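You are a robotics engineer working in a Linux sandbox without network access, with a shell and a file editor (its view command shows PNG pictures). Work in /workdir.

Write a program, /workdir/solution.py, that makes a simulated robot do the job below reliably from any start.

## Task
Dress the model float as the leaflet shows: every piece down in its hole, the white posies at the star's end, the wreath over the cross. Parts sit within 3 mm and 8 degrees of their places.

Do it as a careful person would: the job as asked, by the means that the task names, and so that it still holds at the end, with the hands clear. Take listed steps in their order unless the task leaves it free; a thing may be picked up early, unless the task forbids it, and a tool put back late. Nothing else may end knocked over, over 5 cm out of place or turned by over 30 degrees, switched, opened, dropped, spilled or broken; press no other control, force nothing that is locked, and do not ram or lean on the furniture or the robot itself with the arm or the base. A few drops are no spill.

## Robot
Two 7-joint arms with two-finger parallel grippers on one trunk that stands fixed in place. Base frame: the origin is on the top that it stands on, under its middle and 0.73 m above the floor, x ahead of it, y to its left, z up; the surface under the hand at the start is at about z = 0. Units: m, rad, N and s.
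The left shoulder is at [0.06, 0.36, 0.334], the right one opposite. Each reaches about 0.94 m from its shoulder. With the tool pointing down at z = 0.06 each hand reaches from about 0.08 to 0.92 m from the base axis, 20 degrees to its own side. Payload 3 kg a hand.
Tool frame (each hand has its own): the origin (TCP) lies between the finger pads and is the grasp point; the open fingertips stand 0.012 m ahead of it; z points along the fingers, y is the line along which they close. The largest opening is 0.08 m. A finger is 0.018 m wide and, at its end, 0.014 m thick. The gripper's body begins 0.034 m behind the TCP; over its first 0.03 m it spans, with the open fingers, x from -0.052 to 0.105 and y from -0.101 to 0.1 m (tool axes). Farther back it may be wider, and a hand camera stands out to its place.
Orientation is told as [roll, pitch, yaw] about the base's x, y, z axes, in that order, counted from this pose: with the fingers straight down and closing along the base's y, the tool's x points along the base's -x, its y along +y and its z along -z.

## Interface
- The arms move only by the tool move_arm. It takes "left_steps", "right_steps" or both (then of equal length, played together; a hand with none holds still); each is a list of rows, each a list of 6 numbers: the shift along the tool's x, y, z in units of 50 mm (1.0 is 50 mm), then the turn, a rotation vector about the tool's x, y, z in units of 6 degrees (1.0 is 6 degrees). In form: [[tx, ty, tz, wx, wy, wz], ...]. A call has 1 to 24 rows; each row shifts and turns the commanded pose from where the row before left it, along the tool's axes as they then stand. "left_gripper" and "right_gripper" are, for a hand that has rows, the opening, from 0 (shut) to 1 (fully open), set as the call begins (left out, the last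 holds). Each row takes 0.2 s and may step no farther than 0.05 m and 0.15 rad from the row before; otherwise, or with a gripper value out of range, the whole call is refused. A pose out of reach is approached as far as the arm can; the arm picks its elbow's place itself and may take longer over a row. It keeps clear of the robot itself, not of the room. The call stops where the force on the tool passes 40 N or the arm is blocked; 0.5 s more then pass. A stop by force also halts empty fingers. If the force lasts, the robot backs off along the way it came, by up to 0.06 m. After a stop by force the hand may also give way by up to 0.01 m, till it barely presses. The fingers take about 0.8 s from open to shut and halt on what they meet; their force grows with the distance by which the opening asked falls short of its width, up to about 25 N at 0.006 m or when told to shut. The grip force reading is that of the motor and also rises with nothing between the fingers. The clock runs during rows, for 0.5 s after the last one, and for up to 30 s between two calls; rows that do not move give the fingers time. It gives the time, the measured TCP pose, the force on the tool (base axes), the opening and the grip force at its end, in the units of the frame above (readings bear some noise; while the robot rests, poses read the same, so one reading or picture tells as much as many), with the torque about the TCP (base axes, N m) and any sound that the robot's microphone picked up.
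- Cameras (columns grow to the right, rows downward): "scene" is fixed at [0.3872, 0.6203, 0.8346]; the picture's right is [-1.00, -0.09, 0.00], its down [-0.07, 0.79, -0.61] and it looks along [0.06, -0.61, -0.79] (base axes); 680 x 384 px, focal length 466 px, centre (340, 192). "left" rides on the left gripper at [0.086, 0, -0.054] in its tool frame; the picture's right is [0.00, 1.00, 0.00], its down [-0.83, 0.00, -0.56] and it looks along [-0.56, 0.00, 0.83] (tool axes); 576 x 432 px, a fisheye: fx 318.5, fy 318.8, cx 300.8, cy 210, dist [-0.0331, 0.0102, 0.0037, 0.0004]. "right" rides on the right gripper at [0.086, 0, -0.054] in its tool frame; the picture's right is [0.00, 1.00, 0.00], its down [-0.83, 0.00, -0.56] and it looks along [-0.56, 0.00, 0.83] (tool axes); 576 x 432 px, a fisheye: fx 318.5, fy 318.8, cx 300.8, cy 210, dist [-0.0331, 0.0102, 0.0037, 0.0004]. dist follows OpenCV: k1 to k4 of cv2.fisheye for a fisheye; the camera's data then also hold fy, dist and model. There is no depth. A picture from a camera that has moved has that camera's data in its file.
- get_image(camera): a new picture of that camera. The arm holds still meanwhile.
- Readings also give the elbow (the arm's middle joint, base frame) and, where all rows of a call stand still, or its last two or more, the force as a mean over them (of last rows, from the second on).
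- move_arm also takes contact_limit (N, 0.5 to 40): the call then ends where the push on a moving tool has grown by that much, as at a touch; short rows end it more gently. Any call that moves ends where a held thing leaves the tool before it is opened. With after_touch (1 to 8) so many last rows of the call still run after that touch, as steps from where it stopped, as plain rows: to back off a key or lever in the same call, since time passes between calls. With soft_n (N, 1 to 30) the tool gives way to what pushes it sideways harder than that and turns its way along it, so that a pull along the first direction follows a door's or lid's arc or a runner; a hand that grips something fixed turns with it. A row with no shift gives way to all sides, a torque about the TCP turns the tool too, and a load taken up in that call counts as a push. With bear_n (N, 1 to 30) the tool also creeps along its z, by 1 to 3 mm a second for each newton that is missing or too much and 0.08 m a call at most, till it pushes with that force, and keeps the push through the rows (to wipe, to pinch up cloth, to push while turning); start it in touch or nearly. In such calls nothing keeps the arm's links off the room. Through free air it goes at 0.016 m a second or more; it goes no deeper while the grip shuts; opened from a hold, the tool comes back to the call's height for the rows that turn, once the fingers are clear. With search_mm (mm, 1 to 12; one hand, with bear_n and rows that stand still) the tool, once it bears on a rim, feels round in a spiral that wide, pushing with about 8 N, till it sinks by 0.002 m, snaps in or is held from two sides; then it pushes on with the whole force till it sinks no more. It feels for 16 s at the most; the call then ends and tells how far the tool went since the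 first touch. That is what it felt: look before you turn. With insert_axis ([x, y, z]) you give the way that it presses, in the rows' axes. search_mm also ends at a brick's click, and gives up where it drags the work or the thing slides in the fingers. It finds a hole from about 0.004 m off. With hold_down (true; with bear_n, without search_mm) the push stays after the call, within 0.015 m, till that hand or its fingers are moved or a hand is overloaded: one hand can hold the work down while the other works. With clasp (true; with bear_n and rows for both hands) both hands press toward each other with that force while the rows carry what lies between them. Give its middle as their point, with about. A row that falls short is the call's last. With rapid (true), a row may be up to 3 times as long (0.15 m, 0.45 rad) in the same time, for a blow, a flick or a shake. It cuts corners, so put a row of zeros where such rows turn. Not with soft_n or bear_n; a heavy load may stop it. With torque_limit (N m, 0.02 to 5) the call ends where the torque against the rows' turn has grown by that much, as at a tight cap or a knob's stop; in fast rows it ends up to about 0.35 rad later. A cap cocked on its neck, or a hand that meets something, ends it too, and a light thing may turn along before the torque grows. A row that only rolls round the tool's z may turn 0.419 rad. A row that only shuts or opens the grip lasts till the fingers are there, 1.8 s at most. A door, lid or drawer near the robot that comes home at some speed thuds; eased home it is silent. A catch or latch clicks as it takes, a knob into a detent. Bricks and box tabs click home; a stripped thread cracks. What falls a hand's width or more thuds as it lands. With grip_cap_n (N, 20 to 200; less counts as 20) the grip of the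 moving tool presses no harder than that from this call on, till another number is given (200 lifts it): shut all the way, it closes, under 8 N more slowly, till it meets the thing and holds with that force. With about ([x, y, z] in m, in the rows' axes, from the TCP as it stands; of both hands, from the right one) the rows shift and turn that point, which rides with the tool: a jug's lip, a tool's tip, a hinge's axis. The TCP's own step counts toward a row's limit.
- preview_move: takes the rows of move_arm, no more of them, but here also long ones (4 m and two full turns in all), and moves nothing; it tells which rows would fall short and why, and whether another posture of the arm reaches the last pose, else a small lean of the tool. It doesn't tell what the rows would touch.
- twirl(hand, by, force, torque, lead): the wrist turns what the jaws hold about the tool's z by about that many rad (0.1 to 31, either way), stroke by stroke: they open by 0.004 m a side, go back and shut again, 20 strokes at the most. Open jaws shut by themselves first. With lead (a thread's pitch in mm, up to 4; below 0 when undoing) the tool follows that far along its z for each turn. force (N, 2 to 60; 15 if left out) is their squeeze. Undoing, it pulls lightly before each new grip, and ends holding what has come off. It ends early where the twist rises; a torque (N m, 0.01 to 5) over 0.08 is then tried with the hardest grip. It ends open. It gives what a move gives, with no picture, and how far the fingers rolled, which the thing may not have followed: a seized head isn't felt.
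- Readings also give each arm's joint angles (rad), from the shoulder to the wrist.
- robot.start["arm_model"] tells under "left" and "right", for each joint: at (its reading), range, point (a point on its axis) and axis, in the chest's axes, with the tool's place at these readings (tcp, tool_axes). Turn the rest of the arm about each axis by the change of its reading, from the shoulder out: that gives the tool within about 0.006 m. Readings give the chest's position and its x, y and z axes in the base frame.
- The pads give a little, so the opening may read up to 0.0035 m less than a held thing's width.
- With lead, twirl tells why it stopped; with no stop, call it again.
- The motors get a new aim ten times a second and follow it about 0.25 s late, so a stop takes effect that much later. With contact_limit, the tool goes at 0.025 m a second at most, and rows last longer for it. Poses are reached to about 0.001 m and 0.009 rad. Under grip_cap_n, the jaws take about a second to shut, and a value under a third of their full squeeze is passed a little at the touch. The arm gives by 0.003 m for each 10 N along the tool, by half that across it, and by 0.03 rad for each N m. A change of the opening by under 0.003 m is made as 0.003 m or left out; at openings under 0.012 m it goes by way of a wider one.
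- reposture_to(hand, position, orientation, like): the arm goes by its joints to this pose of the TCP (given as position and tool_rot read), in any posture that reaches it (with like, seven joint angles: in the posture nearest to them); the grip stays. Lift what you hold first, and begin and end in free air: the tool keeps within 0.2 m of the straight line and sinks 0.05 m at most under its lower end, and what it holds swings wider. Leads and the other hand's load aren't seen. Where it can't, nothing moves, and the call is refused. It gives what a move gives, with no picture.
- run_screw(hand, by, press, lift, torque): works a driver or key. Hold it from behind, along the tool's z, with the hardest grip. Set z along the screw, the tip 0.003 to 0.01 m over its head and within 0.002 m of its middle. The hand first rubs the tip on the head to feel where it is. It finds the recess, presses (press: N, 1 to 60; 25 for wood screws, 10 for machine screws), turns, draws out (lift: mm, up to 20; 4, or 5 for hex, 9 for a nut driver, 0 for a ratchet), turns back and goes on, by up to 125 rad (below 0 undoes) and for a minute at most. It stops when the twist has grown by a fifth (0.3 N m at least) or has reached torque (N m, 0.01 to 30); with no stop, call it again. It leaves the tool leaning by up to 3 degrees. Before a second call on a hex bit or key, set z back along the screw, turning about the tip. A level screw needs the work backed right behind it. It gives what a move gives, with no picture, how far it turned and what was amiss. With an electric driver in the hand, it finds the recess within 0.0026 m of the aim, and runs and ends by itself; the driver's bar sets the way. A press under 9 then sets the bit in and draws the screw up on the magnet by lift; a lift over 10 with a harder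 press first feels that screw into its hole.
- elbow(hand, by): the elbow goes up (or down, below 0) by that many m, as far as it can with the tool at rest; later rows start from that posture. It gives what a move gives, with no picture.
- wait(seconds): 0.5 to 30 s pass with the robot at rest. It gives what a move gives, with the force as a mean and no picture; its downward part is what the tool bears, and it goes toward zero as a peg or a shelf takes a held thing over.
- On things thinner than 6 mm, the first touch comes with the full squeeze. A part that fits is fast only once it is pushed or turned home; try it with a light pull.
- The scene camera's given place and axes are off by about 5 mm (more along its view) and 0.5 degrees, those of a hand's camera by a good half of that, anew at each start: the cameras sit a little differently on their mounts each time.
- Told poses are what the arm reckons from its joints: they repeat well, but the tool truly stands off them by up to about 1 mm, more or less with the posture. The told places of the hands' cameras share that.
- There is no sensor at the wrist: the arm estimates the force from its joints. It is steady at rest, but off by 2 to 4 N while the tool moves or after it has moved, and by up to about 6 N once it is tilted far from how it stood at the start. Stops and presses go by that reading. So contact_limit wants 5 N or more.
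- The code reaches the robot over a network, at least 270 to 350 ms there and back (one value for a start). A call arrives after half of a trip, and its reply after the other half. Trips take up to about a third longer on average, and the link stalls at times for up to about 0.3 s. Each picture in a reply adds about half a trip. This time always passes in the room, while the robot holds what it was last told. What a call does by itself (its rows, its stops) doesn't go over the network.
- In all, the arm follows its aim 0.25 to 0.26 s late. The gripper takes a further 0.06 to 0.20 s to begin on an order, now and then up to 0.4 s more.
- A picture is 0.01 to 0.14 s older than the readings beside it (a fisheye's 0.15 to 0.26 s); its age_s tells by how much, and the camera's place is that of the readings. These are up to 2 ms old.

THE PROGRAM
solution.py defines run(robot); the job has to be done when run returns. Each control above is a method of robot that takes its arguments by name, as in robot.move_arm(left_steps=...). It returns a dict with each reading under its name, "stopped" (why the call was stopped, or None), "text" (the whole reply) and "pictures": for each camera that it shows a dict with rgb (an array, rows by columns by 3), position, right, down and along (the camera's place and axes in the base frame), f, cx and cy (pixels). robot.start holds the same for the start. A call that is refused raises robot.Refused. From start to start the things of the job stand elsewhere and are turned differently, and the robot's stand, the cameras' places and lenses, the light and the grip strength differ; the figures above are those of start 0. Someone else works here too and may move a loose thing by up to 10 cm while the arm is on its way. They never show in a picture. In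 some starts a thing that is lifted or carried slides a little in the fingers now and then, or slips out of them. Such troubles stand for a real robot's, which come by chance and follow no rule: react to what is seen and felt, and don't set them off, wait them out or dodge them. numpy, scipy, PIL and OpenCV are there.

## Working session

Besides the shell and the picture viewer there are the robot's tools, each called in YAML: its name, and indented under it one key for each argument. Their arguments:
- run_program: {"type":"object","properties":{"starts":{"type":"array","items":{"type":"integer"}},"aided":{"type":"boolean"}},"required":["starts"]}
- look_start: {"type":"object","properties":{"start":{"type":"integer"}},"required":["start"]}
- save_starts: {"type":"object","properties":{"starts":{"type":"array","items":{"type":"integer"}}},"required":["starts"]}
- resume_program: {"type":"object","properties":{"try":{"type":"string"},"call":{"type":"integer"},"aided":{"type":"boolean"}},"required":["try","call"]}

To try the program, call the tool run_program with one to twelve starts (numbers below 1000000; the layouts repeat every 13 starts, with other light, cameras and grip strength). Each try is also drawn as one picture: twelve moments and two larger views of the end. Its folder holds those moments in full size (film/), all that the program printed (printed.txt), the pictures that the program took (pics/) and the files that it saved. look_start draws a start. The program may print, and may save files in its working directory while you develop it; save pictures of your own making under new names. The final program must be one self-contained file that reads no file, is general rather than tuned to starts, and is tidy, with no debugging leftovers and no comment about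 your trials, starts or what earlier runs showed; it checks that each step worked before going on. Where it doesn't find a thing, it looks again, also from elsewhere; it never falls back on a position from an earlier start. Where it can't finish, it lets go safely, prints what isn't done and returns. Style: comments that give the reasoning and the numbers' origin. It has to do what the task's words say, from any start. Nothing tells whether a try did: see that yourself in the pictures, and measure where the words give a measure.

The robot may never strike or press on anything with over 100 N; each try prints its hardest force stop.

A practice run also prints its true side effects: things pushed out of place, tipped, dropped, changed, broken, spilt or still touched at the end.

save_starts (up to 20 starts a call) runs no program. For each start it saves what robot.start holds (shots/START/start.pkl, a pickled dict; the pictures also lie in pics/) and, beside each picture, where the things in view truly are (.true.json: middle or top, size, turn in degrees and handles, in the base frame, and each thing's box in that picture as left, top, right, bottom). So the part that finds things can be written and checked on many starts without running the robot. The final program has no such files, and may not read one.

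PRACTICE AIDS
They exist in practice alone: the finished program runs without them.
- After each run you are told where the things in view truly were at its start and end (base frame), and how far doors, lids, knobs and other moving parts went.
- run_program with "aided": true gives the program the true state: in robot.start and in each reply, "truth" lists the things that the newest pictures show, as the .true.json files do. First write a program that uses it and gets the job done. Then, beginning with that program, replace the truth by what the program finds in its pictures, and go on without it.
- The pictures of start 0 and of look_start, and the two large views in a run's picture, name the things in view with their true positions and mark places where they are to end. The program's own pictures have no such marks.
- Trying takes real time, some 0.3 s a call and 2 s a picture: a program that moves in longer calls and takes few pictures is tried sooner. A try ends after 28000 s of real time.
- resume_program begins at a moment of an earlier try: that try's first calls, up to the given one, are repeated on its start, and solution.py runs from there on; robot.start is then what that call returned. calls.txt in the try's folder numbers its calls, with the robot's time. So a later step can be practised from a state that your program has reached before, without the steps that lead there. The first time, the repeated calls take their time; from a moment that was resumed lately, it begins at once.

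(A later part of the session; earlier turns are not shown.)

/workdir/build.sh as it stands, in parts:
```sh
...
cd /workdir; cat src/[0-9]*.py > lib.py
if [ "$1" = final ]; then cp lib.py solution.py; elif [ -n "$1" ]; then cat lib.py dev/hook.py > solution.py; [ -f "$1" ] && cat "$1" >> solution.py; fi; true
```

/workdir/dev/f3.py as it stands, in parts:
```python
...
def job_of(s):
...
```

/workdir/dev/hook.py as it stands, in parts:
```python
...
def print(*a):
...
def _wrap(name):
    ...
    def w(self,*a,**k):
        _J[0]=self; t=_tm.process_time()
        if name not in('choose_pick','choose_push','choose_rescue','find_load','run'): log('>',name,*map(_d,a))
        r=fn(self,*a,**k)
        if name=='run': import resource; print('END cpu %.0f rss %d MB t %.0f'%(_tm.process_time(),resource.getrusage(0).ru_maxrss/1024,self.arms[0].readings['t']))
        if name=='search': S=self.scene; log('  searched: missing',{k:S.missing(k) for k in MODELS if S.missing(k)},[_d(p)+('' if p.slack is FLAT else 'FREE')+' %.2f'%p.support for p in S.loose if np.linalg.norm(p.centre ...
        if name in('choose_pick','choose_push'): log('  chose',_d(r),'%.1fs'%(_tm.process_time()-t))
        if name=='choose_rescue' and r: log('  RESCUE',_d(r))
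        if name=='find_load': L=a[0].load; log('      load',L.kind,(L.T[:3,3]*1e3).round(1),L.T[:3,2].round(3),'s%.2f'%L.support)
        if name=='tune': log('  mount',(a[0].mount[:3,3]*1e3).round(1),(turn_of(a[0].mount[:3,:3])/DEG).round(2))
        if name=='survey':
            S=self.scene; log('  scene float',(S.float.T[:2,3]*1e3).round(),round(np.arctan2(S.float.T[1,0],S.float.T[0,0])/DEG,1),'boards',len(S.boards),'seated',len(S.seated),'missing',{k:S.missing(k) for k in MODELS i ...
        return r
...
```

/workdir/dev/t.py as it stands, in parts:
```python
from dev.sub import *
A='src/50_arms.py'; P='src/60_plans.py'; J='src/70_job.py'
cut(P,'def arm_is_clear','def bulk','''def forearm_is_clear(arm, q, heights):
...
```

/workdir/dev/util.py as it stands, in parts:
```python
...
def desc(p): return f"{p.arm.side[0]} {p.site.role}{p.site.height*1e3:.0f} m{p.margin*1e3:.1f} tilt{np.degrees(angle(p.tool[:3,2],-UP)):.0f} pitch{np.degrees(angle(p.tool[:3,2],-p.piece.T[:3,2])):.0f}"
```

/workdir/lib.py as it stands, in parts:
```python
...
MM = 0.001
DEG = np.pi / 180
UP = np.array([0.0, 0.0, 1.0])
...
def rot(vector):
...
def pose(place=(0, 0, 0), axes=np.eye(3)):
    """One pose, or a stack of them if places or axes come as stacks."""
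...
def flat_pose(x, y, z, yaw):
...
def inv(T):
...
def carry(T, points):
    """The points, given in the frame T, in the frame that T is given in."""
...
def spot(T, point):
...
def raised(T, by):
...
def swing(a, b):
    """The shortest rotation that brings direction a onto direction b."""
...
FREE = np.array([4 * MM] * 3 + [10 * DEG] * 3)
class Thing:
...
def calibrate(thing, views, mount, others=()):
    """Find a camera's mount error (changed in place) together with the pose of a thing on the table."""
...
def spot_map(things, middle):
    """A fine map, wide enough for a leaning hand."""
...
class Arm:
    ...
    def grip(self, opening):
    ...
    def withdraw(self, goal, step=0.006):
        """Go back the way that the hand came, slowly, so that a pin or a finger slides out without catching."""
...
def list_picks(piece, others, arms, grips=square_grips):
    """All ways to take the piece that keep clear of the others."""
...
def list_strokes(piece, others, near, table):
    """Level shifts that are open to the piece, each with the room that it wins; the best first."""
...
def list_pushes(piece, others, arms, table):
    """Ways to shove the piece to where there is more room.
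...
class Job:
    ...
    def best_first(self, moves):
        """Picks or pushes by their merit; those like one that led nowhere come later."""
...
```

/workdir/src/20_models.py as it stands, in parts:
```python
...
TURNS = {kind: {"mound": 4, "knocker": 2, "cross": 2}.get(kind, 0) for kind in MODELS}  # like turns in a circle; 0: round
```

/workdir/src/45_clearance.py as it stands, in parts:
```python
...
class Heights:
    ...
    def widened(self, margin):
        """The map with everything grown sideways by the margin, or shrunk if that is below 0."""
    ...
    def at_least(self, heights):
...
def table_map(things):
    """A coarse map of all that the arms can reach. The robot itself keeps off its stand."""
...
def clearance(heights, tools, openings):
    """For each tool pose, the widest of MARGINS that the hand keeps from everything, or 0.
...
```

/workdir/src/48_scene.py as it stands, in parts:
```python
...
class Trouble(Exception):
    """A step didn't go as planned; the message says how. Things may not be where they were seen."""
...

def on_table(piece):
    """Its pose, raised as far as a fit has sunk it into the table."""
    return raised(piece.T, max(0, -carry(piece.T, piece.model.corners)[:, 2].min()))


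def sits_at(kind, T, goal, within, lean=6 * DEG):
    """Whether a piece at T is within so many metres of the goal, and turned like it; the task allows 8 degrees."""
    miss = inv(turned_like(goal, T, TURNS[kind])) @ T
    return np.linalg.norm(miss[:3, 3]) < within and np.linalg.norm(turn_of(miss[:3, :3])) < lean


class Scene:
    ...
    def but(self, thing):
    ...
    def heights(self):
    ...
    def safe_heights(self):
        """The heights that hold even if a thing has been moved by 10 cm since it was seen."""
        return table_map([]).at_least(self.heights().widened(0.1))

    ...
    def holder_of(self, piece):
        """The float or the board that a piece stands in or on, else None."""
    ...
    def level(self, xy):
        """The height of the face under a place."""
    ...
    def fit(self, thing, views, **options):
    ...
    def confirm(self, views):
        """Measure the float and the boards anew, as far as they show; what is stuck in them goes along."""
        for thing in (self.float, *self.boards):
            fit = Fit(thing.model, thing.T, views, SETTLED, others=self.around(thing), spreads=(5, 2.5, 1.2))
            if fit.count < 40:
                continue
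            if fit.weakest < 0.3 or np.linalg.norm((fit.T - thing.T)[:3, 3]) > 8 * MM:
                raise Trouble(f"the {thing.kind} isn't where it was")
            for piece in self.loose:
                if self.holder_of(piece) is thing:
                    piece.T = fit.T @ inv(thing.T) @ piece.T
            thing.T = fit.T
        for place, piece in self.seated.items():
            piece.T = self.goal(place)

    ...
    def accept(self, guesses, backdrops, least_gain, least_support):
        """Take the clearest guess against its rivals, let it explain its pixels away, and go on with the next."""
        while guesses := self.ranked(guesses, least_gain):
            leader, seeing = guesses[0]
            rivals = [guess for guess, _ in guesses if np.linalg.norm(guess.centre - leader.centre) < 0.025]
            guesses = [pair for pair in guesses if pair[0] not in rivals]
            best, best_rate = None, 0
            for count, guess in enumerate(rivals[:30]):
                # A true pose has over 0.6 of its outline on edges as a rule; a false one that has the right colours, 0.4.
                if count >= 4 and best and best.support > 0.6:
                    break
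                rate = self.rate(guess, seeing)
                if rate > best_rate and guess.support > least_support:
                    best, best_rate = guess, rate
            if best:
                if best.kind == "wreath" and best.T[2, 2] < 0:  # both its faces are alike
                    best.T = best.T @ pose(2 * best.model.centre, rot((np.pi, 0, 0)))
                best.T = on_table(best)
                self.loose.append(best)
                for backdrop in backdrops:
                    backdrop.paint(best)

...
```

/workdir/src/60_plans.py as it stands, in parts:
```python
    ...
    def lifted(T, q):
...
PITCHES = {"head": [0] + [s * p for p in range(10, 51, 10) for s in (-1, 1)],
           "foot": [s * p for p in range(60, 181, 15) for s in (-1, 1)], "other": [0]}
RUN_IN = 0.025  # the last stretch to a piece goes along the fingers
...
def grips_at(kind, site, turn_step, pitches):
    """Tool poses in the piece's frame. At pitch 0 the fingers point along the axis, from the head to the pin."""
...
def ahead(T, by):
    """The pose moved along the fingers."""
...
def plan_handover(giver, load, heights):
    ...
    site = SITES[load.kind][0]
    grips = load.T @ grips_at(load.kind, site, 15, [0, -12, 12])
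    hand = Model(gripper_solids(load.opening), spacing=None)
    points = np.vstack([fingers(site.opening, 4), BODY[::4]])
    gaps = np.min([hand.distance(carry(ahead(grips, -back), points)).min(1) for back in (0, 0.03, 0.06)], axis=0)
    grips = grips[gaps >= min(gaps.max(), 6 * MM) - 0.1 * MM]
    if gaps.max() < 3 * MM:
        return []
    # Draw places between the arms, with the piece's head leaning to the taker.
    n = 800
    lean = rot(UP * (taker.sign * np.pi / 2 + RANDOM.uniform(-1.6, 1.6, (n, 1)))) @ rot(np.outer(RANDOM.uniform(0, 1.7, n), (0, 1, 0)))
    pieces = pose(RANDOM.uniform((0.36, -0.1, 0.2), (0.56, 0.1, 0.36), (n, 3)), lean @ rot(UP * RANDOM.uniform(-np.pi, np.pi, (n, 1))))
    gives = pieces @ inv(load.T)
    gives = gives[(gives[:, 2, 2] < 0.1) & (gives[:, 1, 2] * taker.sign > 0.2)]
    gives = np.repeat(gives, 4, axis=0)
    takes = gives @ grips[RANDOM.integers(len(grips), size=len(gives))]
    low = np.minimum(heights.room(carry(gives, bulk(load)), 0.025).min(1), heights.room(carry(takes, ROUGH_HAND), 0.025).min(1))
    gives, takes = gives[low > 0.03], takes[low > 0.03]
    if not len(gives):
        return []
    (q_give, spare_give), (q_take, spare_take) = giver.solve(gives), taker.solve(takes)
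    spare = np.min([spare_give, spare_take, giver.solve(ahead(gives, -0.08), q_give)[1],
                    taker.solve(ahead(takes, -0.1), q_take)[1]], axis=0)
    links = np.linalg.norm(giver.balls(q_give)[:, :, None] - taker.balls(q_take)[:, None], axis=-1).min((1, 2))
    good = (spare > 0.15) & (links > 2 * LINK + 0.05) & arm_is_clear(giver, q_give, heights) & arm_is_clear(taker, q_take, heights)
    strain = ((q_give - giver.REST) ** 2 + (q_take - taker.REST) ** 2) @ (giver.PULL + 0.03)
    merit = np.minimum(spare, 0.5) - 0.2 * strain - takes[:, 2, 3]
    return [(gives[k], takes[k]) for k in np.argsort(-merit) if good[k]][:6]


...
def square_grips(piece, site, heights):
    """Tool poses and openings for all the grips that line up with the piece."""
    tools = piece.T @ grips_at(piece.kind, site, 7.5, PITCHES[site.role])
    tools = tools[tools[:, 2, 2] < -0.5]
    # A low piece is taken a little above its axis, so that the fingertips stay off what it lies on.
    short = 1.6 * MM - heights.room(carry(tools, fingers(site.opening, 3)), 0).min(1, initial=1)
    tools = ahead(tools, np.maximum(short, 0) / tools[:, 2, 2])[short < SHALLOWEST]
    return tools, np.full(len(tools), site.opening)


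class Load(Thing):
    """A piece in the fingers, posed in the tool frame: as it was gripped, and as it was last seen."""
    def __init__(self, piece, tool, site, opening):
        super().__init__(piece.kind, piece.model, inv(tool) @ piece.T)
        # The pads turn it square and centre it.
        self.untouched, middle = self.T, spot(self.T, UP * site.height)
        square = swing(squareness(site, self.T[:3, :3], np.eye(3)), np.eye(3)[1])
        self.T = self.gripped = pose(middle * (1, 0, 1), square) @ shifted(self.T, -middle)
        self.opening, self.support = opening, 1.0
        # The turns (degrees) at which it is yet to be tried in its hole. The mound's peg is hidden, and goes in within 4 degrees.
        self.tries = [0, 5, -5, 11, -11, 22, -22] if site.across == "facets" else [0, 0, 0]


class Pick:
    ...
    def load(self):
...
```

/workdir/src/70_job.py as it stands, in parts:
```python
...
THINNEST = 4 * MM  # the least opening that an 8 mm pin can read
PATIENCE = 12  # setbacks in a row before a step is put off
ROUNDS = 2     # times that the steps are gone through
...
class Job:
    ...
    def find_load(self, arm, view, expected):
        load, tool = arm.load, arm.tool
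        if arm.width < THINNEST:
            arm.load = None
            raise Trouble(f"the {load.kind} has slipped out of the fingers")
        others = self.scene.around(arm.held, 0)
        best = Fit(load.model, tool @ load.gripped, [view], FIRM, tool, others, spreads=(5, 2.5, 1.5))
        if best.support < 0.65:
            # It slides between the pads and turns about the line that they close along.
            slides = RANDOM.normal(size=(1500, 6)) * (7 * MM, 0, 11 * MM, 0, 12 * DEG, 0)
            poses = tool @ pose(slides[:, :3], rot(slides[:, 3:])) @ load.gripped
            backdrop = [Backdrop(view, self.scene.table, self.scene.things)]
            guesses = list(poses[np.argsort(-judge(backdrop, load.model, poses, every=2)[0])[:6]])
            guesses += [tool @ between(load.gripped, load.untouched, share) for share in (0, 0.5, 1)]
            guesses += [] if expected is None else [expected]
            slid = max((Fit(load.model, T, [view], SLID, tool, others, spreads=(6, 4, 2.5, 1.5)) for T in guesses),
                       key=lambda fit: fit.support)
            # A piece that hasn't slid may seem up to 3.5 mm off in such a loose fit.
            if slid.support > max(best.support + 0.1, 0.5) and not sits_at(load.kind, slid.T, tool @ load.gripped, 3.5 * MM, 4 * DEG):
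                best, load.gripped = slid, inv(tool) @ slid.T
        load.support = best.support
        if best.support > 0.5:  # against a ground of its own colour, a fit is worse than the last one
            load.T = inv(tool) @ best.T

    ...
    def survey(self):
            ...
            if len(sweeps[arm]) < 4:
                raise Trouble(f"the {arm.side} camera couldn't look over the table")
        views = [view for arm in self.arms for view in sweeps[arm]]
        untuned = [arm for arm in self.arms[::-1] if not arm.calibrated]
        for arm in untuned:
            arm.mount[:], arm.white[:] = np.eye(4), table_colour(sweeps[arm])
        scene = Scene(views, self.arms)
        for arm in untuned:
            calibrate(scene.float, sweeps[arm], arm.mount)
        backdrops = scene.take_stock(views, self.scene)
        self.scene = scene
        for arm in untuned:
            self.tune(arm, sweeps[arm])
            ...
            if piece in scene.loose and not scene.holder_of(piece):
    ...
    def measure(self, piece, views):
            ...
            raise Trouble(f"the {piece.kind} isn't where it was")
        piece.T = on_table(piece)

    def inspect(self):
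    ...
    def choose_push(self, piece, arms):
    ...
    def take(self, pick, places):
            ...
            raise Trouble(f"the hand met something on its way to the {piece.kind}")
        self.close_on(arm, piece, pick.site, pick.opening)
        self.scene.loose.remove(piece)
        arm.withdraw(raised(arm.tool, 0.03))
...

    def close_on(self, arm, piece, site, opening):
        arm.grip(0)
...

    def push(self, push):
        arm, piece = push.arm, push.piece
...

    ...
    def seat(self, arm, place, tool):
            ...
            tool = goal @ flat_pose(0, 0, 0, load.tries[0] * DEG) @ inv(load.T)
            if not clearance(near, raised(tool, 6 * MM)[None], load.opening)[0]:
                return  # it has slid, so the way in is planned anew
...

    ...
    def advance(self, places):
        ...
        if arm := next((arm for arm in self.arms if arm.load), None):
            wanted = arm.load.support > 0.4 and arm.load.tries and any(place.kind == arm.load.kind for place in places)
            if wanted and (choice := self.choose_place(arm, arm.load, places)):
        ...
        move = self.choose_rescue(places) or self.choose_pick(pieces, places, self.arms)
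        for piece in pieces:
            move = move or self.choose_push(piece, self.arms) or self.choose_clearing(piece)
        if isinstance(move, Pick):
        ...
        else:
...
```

```bash
cd /workdir; export OMP_NUM_THREADS=1 OPENBLAS_NUM_THREADS=1; cp -r src bak/src_ctx12_0
cat > /tmp/e1.py <<'EOF'
from dev.sub import *
S,P,J='src/48_scene.py','src/60_plans.py','src/70_job.py'
cut(S,'def on_table(piece):','def sits_at(','''def lying_flat(piece, level):
    """The piece as it could rest on that level, in the poses within 15 degrees of its own."""
    model, count, guesses = piece.model, TURNS[piece.kind] or 72, []
    for rest in model.rests[1:]:
        ups = rest[2, :3] @ rot(np.outer(np.arange(count) * 2 * np.pi / count, UP)) @ piece.T[:3, :3].T
        up = ups[ups[:, 2].argmax()]
        if up[2] > np.cos(15 * DEG):
            T = pose(piece.centre, swing(up, UP) @ piece.T[:3, :3]) @ pose(-model.centre)
            guesses.append(Thing(piece.kind, model, raised(T, level - carry(T, model.corners)[:, 2].min())))
    return guesses


''')
sub(S,'''            if best:
                if best.kind == "wreath"''','''            for guess in lying_flat(best, self.level(best.centre)) if best and best.slack is FREE else []:
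                rate = self.rate(guess, seeing)
                if rate > best_rate and guess.support > least_support:
                    best, best_rate = guess, rate
            if best:
                if best.kind == "wreath"''')
sub(S,'                best.T = on_table(best)\n','')
sub(J,'        piece.T = on_table(piece)\n','')
sub(S,'if fit.count < 40:','if fit.count < 80:')
sub(S,'''        """The heights that hold even if a thing has been moved by 10 cm since it was seen."""
        return table_map([]).at_least(self.heights().widened(0.1))''','''        """The heights that hold even if the float or a piece has been moved by 10 cm since it was seen."""
        return self.heights().at_least(table_map(self.but(self.leaflet)).widened(0.1))''')
sub(P,'''    tools = piece.T @ grips_at(piece.kind, site, 7.5, PITCHES[site.role])
''','''    roll = 0 if TURNS[piece.kind] else np.arctan2(piece.T[2, 1], piece.T[2, 0])  # so that one of them closes level
    tools = piece.T @ flat_pose(0, 0, 0, roll) @ grips_at(piece.kind, site, 7.5, PITCHES[site.role])
''')
sub(P,'self.opening, self.support = opening, 1.0','self.opening, self.doubts = opening, 0  # the latter counts the pictures in a row that didn\'t show it well')
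sub(J,'        load.support = best.support\n','        load.doubts = 0 if best.support > 0.4 else load.doubts + 1\n')
sub(J,'wanted = arm.load.support > 0.4 and','wanted = arm.load.doubts < DOUBTS and')
sub(J,'PATIENCE = 12 ','DOUBTS = 3     # poor pictures in a row before a load is laid down; one may be due to a ground of its own colour\nPATIENCE = 12 ')
sub(J,'''            if not clearance(near, raised(tool, 6 * MM)[None], load.opening)[0]:''','''            if load.doubts >= DOUBTS or not clearance(near, raised(tool, 6 * MM)[None], load.opening)[0]:''')
sub(J,'''            calibrate(scene.float, sweeps[arm], arm.mount)
''','''            calibrate(scene.float, sweeps[arm], arm.mount)
        scene.fit(scene.float, views, spreads=(6, 4, 2, 1))
''')
sub(J,'''        for piece in pieces:
            move = move or''','''        if isinstance(move, Pick) and move.margin < 3 * MM and self.setbacks % 2:  # so tight a pick may be what failed
            move = self.choose_push(move.piece, self.arms) or move
        for piece in pieces:
            move = move or''')
sub(J,'''        self.close_on(arm, piece, pick.site, pick.opening)
''','''        self.close_on(arm, piece, pick.site, pick.opening, anyhow=self.setbacks and not self.scene.holder_of(piece))
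''')
cut(J,'    def close_on(','    def push(','''    def close_on(self, arm, piece, site, opening, anyhow=False):
        """Grip the piece. With `anyhow`, a grip on a thinner part than planned will do to lay it down by."""
        arm.grip(0)
        # The pads give by up to 3.5 mm; a piece that is gripped askew may turn square only once it is lifted.
        as_planned = site.width - 6 * MM < arm.width
        if not (as_planned or anyhow and arm.width > THINNEST) or arm.width > max(site.width + 5 * MM, opening - 4 * MM):
            arm.grip(opening)
            arm.withdraw(ahead(arm.tool, -RUN_IN))
            raise Trouble(f"the fingers didn't close on the {piece.kind} as they should")
        arm.load = Load(piece, arm.tool, site, opening)
        if not as_planned:
            arm.load.tries = []

''')
sub('dev/hook.py',"'s%.2f'%L.support","'doubts',L.doubts")
EOF
python /tmp/e1.py || PYTHONPATH=. python /tmp/e1.py; grep -n "support" src/60_plans.py src/70_job.py dev/sim.py; grep -n "LEAFLET" src/20_models.py; sed -n '/^class Heights/,/^def clearance/p' src/45_clearance.py
```

```text
src/70_job.py:87:        if best.support < 0.65:
src/70_job.py:96:                       key=lambda fit: fit.support)
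src/70_job.py:98:            if slid.support > max(best.support + 0.1, 0.5) and not sits_at(load.kind, slid.T, tool @ load.gripped, 3.5 * MM, 4 * DEG):
src/70_job.py:100:        load.doubts = 0 if best.support > 0.4 else load.doubts + 1
src/70_job.py:101:        if best.support > 0.5:  # against a ground of its own colour, a fit is worse than the last one
src/70_job.py:185:                if fit.count > 25 and fit.support > 0.55 and (other.slack is FLAT or len(views) > 2):
src/70_job.py:188:        if fit.support < 0.35:
src/70_job.py:201:            if fit.count > 30 and (fit.support < 0.35 or not sits_at(piece.kind, fit.T, piece.T, 4 * MM)):
src/70_job.py:352:                if fit.support < 0.35:
src/70_job.py:388:        return (fit.T if fit.support > 0.4 else carrier.T) @ inv(place.on.T) @ place.T
dev/sim.py:33:        s.T=T; s.support=s.weakest=.8; s.count=100
176:LEAFLET = Model([("paper", np.array([(x, y, z) for x in (-212, 212) for y, z in ((0, 0), (150, 260), (153, 258), (3, 0))], float)),
class Heights:
    """The height of everything over a square of the table.

    A hand that is clear of it can come straight down, and go straight up again.
    """

    def __init__(self, things, middle, half, cell):
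        self.corner, self.cell, self.grown = np.asarray(middle[:2]) - half, cell, {}
        self.map = np.zeros((int(2 * half / cell),) * 2, np.float32)
        for thing in things:
            corners = (carry(thing.T, thing.model.corners)[:, :2] - self.corner) / cell
            low, high = (np.clip(v, 0, len(self.map)).astype(int) for v in (corners.min(0), corners.max(0) + 2))
            cells = np.mgrid[low[0]:high[0], low[1]:high[1]].reshape(2, -1).T
            for part in np.array_split(cells, 1 + len(cells) * len(thing.model.planes) // 1000000):
                at = tuple(part.T)
                self.map[at] = np.maximum(self.map[at], thing.model.tops(thing.T, self.corner + part * cell))

    def widened(self, margin):
        """The map with everything grown sideways by the margin, or shrunk if that is below 0."""
        reach = int(round(margin / self.cell))
        if reach not in self.grown:
            x, y = np.mgrid[-abs(reach):abs(reach) + 1, -abs(reach):abs(reach) + 1]
            disc = (np.hypot(x, y) <= abs(reach) + 0.3).astype(np.uint8)
            self.grown[reach] = (cv2.dilate if reach > 0 else cv2.erode)(self.map, disc)
        return self.grown[reach]

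    def at_least(self, heights):
        higher = copy.copy(self)
        higher.map, higher.grown = np.maximum(self.map, heights), {}
        return higher

    def along(self, way):
        """The map of the highest thing that is passed on this way from each place."""
        x, y = np.round(way[:2] / self.cell).astype(int).tolist()
        reach = max(abs(x), abs(y))
        line = cv2.line(np.zeros((2 * reach + 1,) * 2, np.uint8), (reach, reach), (reach + y, reach + x), 1)
        return self.at_least(cv2.dilate(self.map, line))

    def cells(self, points):
        cells = np.clip((points[..., :2] - self.corner) / self.cell + 0.5, 0, len(self.map) - 1).astype(np.int32)
        return cells[..., 0], cells[..., 1]

    def room(self, points, margin):
        """How high the points stand over all that lies within the margin of them sideways."""
        return points[..., 2] - self.widened(margin)[self.cells(points)]

    def apart(self, points, height):
        """How far the points lie, sideways, from all that reaches this height."""
        return cv2.distanceTransform((self.map < height).astype(np.uint8), cv2.DIST_L2, 5)[self.cells(points)] * self.cell


def table_map(things):
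    """A coarse map of all that the arms can reach. The robot itself keeps off its stand."""
    return Heights([thing for thing in things if thing.kind != "stand"], (0.3, 0), 0.8, 5 * MM)


def spot_map(things, middle):
    """A fine map, wide enough for a leaning hand."""
    return Heights([KEEP_OUT, *things], middle, 0.24, MM)


def spread_over(solid, spacing):
    """Points on a convex solid's edges and faces, about `spacing` mm apart."""
    hull, points = ConvexHull(solid[1]), []
    for a, b, c in hull.points[hull.simplices]:
        n = int(max(np.linalg.norm(b - a), np.linalg.norm(c - a), np.linalg.norm(c - b)) / spacing * 2) + 1
        i, j = np.triu_indices(n + 1)
        points.append(a + np.outer(i, b - a) / n + np.outer(n - j, c - a) / n)
    points = np.vstack(points)
    points = points[np.argsort(-np.linalg.norm(points - hull.points.mean(0), axis=1))]
    return points[np.unique(np.floor(points / spacing + 0.5), axis=0, return_index=True)[1]] * MM


# Points on the hand: close together near the fingertips, wider apart farther back.
FINGER = np.vstack([spread_over(solid, 3) for solid in gripper_solids(0)[3:6]])
BODY = np.vstack([spread_over(solid, spacing) for solid, spacing in zip(gripper_solids(0)[6:], (6, 5, 6, 5, 16, 25))])
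BODY = BODY[(BODY[:, 2] > -70 * MM) | (np.arange(len(BODY)) % 3 == 0)]
ROUGH_HAND = np.vstack([spread_over(solid, 22) for solid in gripper_solids(OPEN)])
OPEN_HAND = Model(gripper_solids(OPEN), spacing=None)
# The robot's own guard lets no hand into this space round its stand, as preview_move tells.
KEEP_OUT = Thing("guard", Model(STAND_SOLIDS + [lathe("robot", [(0, r), (top, r)], (60, y), 24)
                                                for y in (-360, 360) for r, top in ((104, 153), (68, 390))], spacing=None), np.eye(4))
KEEP_OUT_MAP = table_map([KEEP_OUT])
TALLEST = 0.27  # the leaflet and the cross on the float are 0.263 m high
UNSEEN = table_map([]).at_least(TALLEST)
MARGINS = np.array([1, 2, 3, 4.5, 6, 9]) * MM


def fingers(opening, every=1):
    """Points on both fingers, for one opening or for each of several."""
    side = FINGER[::every] + np.multiply.outer(opening, (0, 0.5, 0))[..., None, :]
    return np.concatenate([side, side * (1, -1, 1)], -2)


def clearance(heights, tools, openings):
```

```bash
cd /workdir; export OMP_NUM_THREADS=1 OPENBLAS_NUM_THREADS=1
cat > /tmp/e2.py <<'EOF'
from dev.sub import *
S,P,J='src/48_scene.py','src/60_plans.py','src/70_job.py'
sub(P,'''    # Draw places between the arms, with the piece's head leaning to the taker.
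    n = 800''','''    # Draw places between the arms, with the piece's head leaning to the taker. The lower the better, in case it drops.
    n = 1200''')
sub(P,'(0.36, -0.1, 0.2), (0.56, 0.1, 0.36)','(0.34, -0.16, 0.15), (0.6, 0.16, 0.36)')
sub(P,'- 0.2 * strain - takes[:, 2, 3]','- 0.2 * strain - 2 * takes[:, 2, 3]')
EOF
PYTHONPATH=. python /tmp/e2.py; ./build.sh dev; nproc; (for s in 5 9 12; do timeout 500 python -m dev.sim $s > /tmp/sim$s.txt 2>&1 & done; wait); tail -n 4 /tmp/sim5.txt /tmp/sim9.txt /tmp/sim12.txt | cut -c1-250
```

```text
1
==> /tmp/sim5.txt <==
   RESCUE Pick knocker [547. -67.   9.] r foot-2 m2.0 tilt21 pitch118 
   hover failed r foot-2 m2.0 tilt21 pitch118 [547. -66.   9.]
Setback: seen from near by, the knocker can't be got at.
   RESCUE Pick knocker [547. -66.   9.] r foot-2 m2.0 tilt21 pitch118 

==> /tmp/sim9.txt <==
  File "/workdir/dev/util.py", line 4, in load
    def load(f): return pickle.load(open(f,'rb'))
                                    ~~~~^^^^^^^^
FileNotFoundError: [Errno 2] No such file or directory: 'dev/scene9.pkl'

==> /tmp/sim12.txt <==
    self.close_on(arm, piece, pick.site, pick.opening, anyhow=self.setbacks and not self.scene.holder_of(piece))
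    ~~~~~~~~~~~~~^^^^^^^^^^^^^^^^^^^^^^^^^^^^^^^^^^^^^^^^^^^^^^^^^^^^^^^^^^^^^^^^^^^^^^^^^^^^^^^^^^^^^^^^^^^^^^^
TypeError: c() got an unexpected keyword argument 'anyhow'
start 12
```

```bash
cd /workdir; export OMP_NUM_THREADS=1 OPENBLAS_NUM_THREADS=1; cat dev/sim.py | cut -c1-220; ls dev/*.pkl; cat /tmp/sim5.txt | cut -c1-200 | head -30
```

```text
# kinematic fake robot on the saved scenes: python -m dev.sim starts
from dev.f3 import *
import lib
class Fake:
    class Refused(Exception): pass
    def __init__(s,J): s.J=J; s.A={a.side:a for a in J.arms}; s.t=0; s.n=0; s.gap=9; s.next=0; s.room=9; s.rep=0
    def roll(s,k):
        side='left' if 'left_steps' in k else 'right'; a=s.A[side]; T=a.tool; q=a.joints; Q=[]; ok=True
        rows=k[side+'_steps']; assert 1<=len(rows)<=24
        for r in rows:
            r=np.array(r); assert np.linalg.norm(r[:3])<=1.0001 and np.linalg.norm(r[3:])*6*DEG<=.15
            T=T@pose(r[:3]*.05,rot(r[3:]*6*DEG)); q,sp=a.solve(T[None],q); q=q[0]; Q.append(q); ok&=sp[0]>=0
        return a,T,np.array(Q),ok
    def preview_move(s,**k): s.t+=.35; return {'text':'ok' if s.roll(k)[3] else 'short by'}
    def done(s,a,T,Q):
        g=gap_between(a,Q,a.other.joints[None]).min()
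        if not s.handing and g<.01: print('   GAP %.3f'%g,a.side,(T[:3,3]*1e3).round())
        put(a,T,Q[-1]); s.n+=1; return {'stopped':None,'t':s.t}
    handing=False
    def move_arm(s,**k):
        a,T,Q,ok=s.roll(k); s.t+=.85+.2*len(Q)*(2 if 'contact_limit' in k else 1)
        if not ok: print('   SHORT')
        g=k.get(a.side+'_gripper')
        if g is not None: a.readings[a.side+'_width']=g*OPEN if g>0 else s.next
        return s.done(a,T,Q)
    def reposture_to(s,hand,position,like,orientation):
        a=s.A[hand]; T=pose(position,Rotation.from_euler('xyz',orientation).as_matrix()@FINGERS_DOWN); s.t+=1+1.55*np.abs(a.joints-like).max(); s.rep+=1
        return s.done(a,T,np.linspace(a.joints,like,20))
class V:
    def __init__(s): s.robot_parts=[]
class F:
    def __init__(s,model,T,views,slack,frame=None,others=(),spreads=()):
        s.T=T; s.support=s.weakest=.8; s.count=100
        if slack is FIRM: s.T=frame@pose(RANDOM.normal(size=3)*(.7*MM,.4*MM,0))@inv(frame)@T
        elif model.radius<.1 and slack is not SETTLED: s.T=shifted(T,RANDOM.normal(size=3)*(.3*MM,.3*MM,0))
lib.Fit=F
def look(a): a.robot.t+=1.2; return V()
Arm.look=look
def survey(J):
    for arm in J.arms:
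        for x,y,h,l in SWEEP[arm.side]:
            try: J.look_at(arm,(x,y,0),h*DEG,l,.39,UNSEEN)
            except Hitch as e: print('   survey',e)
    for arm in J.arms[::-1]:
        if not arm.calibrated: J.tune(arm,[])
    J.sure=True
Job.survey=survey; lib.calibrate=lambda *a:None; lib.Backdrop=lambda *a:None
def find_pieces(S,b,guesses=()):
    for p in guesses:
        if p.slack is not FREE: S.loose.append(p); continue
        P=p.T; R=min(p.model.rests[1:],key=lambda R:abs(R[2,2]-P[2,2])); R=flat_pose(0,0,0,np.arctan2(P[1,2],P[0,2])-np.arctan2(R[1,2],R[0,2]))@R
        c=p.centre*(1,1,0); S.loose.append(Thing(p.kind,p.model,shifted(R,c+UP*S.level(c)))); print('   MOVED',p.kind,(c*1e3).round(),'tilt %.0f'%(angle(R[:3,2],UP)/DEG))
Scene.find_pieces=find_pieces; Scene.shows=lambda *a:True
_cr=Job.choose_rescue
def cr(J,places):
    m=_cr(J,places)
    if m: print('   RESCUE',type(m).__name__,m.piece.kind,(m.piece.centre*1e3).round(),desc(m) if isinstance(m,Pick) else '','in hole' if J.scene.holder_of(m.piece) else '')
    return m
Job.choose_rescue=cr
_c=Job.close_on
def c(J,arm,piece,site,op): arm.robot.next=site.width; _c(J,arm,piece,site,op); arm.robot.next=0
Job.close_on=c
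_h=Job.hand_over
def h(J,g,*a): g.robot.handing=True; print('   handover',g.load.kind,g.side); _h(J,g,*a); g.robot.handing=False
Job.hand_over=h
_hv=Job.hover
def hv(J,m,ch):
    try: return _hv(J,m,ch)
    except Hitch: print('   hover failed',desc(m) if isinstance(m,Pick) else 'push',(m.piece.centre*1e3).round()); raise
Job.hover=hv
def simulate(s,edit=None):
    J=job_of(s); R=Fake(J); t0=time.process_time()
    if edit: edit(J.scene)
    for k in MODELS:
        if J.scene.missing(k): print(s,'missing',k)
    for a in J.arms: a.robot=R; a.readings.update({k:v for k,v in load(f'shots/{s}/start.pkl').items() if k.startswith(a.side)})
    print('start',s); J.run(); print(s,'robot t %.0f calls %d repostures %d cpu %.0f'%(R.t,R.n,R.rep,time.process_time()-t0),flush=True)
if __name__=='__main__':
    for s in list(map(int,sys.argv[1:])) or STARTS: simulate(s)
dev/bleft.pkl
dev/bright.pkl
dev/cal.pkl
dev/colours.pkl
dev/m9.pkl
dev/scene0.pkl
dev/scene1.pkl
dev/scene10.pkl
dev/scene11.pkl
dev/scene12.pkl
dev/scene2.pkl
dev/scene22.pkl
dev/scene3.pkl
dev/scene4.pkl
dev/scene5.pkl
dev/scene6.pkl
dev/scene7.pkl
dev/scene8.pkl
Traceback (most recent call last):
  File "/workdir/dev/sim.py", line 79, in <module>
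    for s in list(map(int,sys.argv[1:])) or STARTS: simulate(s)
                                                    ~~~~~~~~^^^
  File "/workdir/dev/sim.py", line 77, in simulate
    print('start',s); J.run(); print(s,'robot t %.0f calls %d repostures %d cpu %.0f'%(R.t,R.n,R.rep,time.process_time()-t0),flush=True)
                      ~~~~~^^
  File "/workdir/lib.py", line 2323, in run
    self.fill(step)
    ~~~~~~~~~^^^^^^
  File "/workdir/lib.py", line 2311, in fill
    self.advance(places)
    ~~~~~~~~~~~~^^^^^^^^
  File "/workdir/lib.py", line 2295, in advance
    self.take(move, places if move.piece in pieces else [])
    ~~~~~~~~~^^^^^^^^^^^^^^^^^^^^^^^^^^^^^^^^^^^^^^^^^^^^^^
  File "/workdir/lib.py", line 2124, in take
    self.close_on(arm, piece, pick.site, pick.opening, anyhow=self.setbacks and not self.scene.holder_of(piece))
    ~~~~~~~~~~~~~^^^^^^^^^^^^^^^^^^^^^^^^^^^^^^^^^^^^^^^^^^^^^^^^^^^^^^^^^^^^^^^^^^^^^^^^^^^^^^^^^^^^^^^^^^^^^^^
TypeError: c() got an unexpected keyword argument 'anyhow'
start 5
   RESCUE Pick knocker [547. -67.   9.] r foot-2 m2.0 tilt21 pitch118 
   hover failed r foot-2 m2.0 tilt21 pitch118 [547. -66.   9.]
Setback: seen from near by, the knocker can't be got at.
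   RESCUE Pick knocker [547. -66.   9.] r foot-2 m2.0 tilt21 pitch118 
```

```bash
cd /workdir; export OMP_NUM_THREADS=1 OPENBLAS_NUM_THREADS=1
sed -i 's/def c(J,arm,piece,site,op): arm.robot.next=site.width; _c(J,arm,piece,site,op)/def c(J,arm,piece,site,op,**k): arm.robot.next=site.width; _c(J,arm,piece,site,op,**k)/' dev/sim.py
cat > /tmp/k5.py <<'EOF'
from dev.f3 import *
for s in (5,8):
    J=job_of(s); S=J.scene
    p=[p for p in S.loose if p.kind=='knocker'][0]
    print(s,(p.centre*1e3).round(),p.T[:3,:3].round(2), (spot(inv(S.float.T),p.centre)*1e3).round())
    near=spot_map(S.but(p),p.centre)
    print([( (a*1e3).round(),round(b,3)) for a,b in list_strokes(p,S.but(p),near,S.table)][:6])
    t=time.time(); P=list_pushes(p,S.but(p),J.arms,S.table); print(len(P),time.time()-t)
    for g in (square_grips,askew_grips):
        print([desc(k) for k in J.best_first(list_picks(p,S.but(p),J.arms,g))[:3]])
EOF
PYTHONPATH=. python /tmp/k5.py; timeout 400 python -m dev.sim 5 2>&1 | cut -c1-200
```

```text
start 5
   RESCUE Pick knocker [547. -67.   9.] r foot-2 m2.0 tilt21 pitch118 
   hover failed r foot-2 m2.0 tilt21 pitch118 [547. -66.   9.]
Setback: seen from near by, the knocker can't be got at.
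   RESCUE Pick knocker [547. -66.   9.] r foot-2 m2.0 tilt21 pitch118 
   handover knocker right
   handover pink posy right
   handover lantern right
The float is dressed.
5 robot t 1071 calls 376 repostures 109 cpu 108
Traceback (most recent call last):
  File "/tmp/k5.py", line 1, in <module>
    from dev.f3 import *
  File "/workdir/dev/f3.py", line 2, in <module>
    from dev.util import *
  File "/workdir/dev/util.py", line 1, in <module>
    from lib import *
  File "/workdir/lib.py", line 15, in <module>
    import cv2
ModuleNotFoundError: No module named 'cv2'
```

```bash
cd /workdir; export OMP_NUM_THREADS=1 OPENBLAS_NUM_THREADS=1; python /tmp/k5.py 2>&1 | cut -c1-300; diff <(cat src/[0-9]*.py) lib.py && echo built; grep -c lying_flat lib.py
```

```text
5 [547. -67.   9.] [[ 0.85  0.07 -0.53]
 [ 0.53 -0.11  0.84]
 [ 0.   -0.99 -0.13]] [-128. -105.    9.]
[]
0 0.2615625858306885
[]
['r foot-2 m2.0 tilt21 pitch118', 'l foot-2 m2.0 tilt21 pitch118']
8 [555. -54.   9.] [[ 0.77  0.08 -0.63]
 [ 0.64 -0.1   0.76]
 [ 0.   -0.99 -0.13]] [124.  72.   9.]
[]
0 0.2731900215148926
[]
['r foot-2 m2.0 tilt22 pitch120', 'r foot-2 m2.0 tilt22 pitch120', 'r foot-2 m2.0 tilt23 pitch120']
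built
2
```

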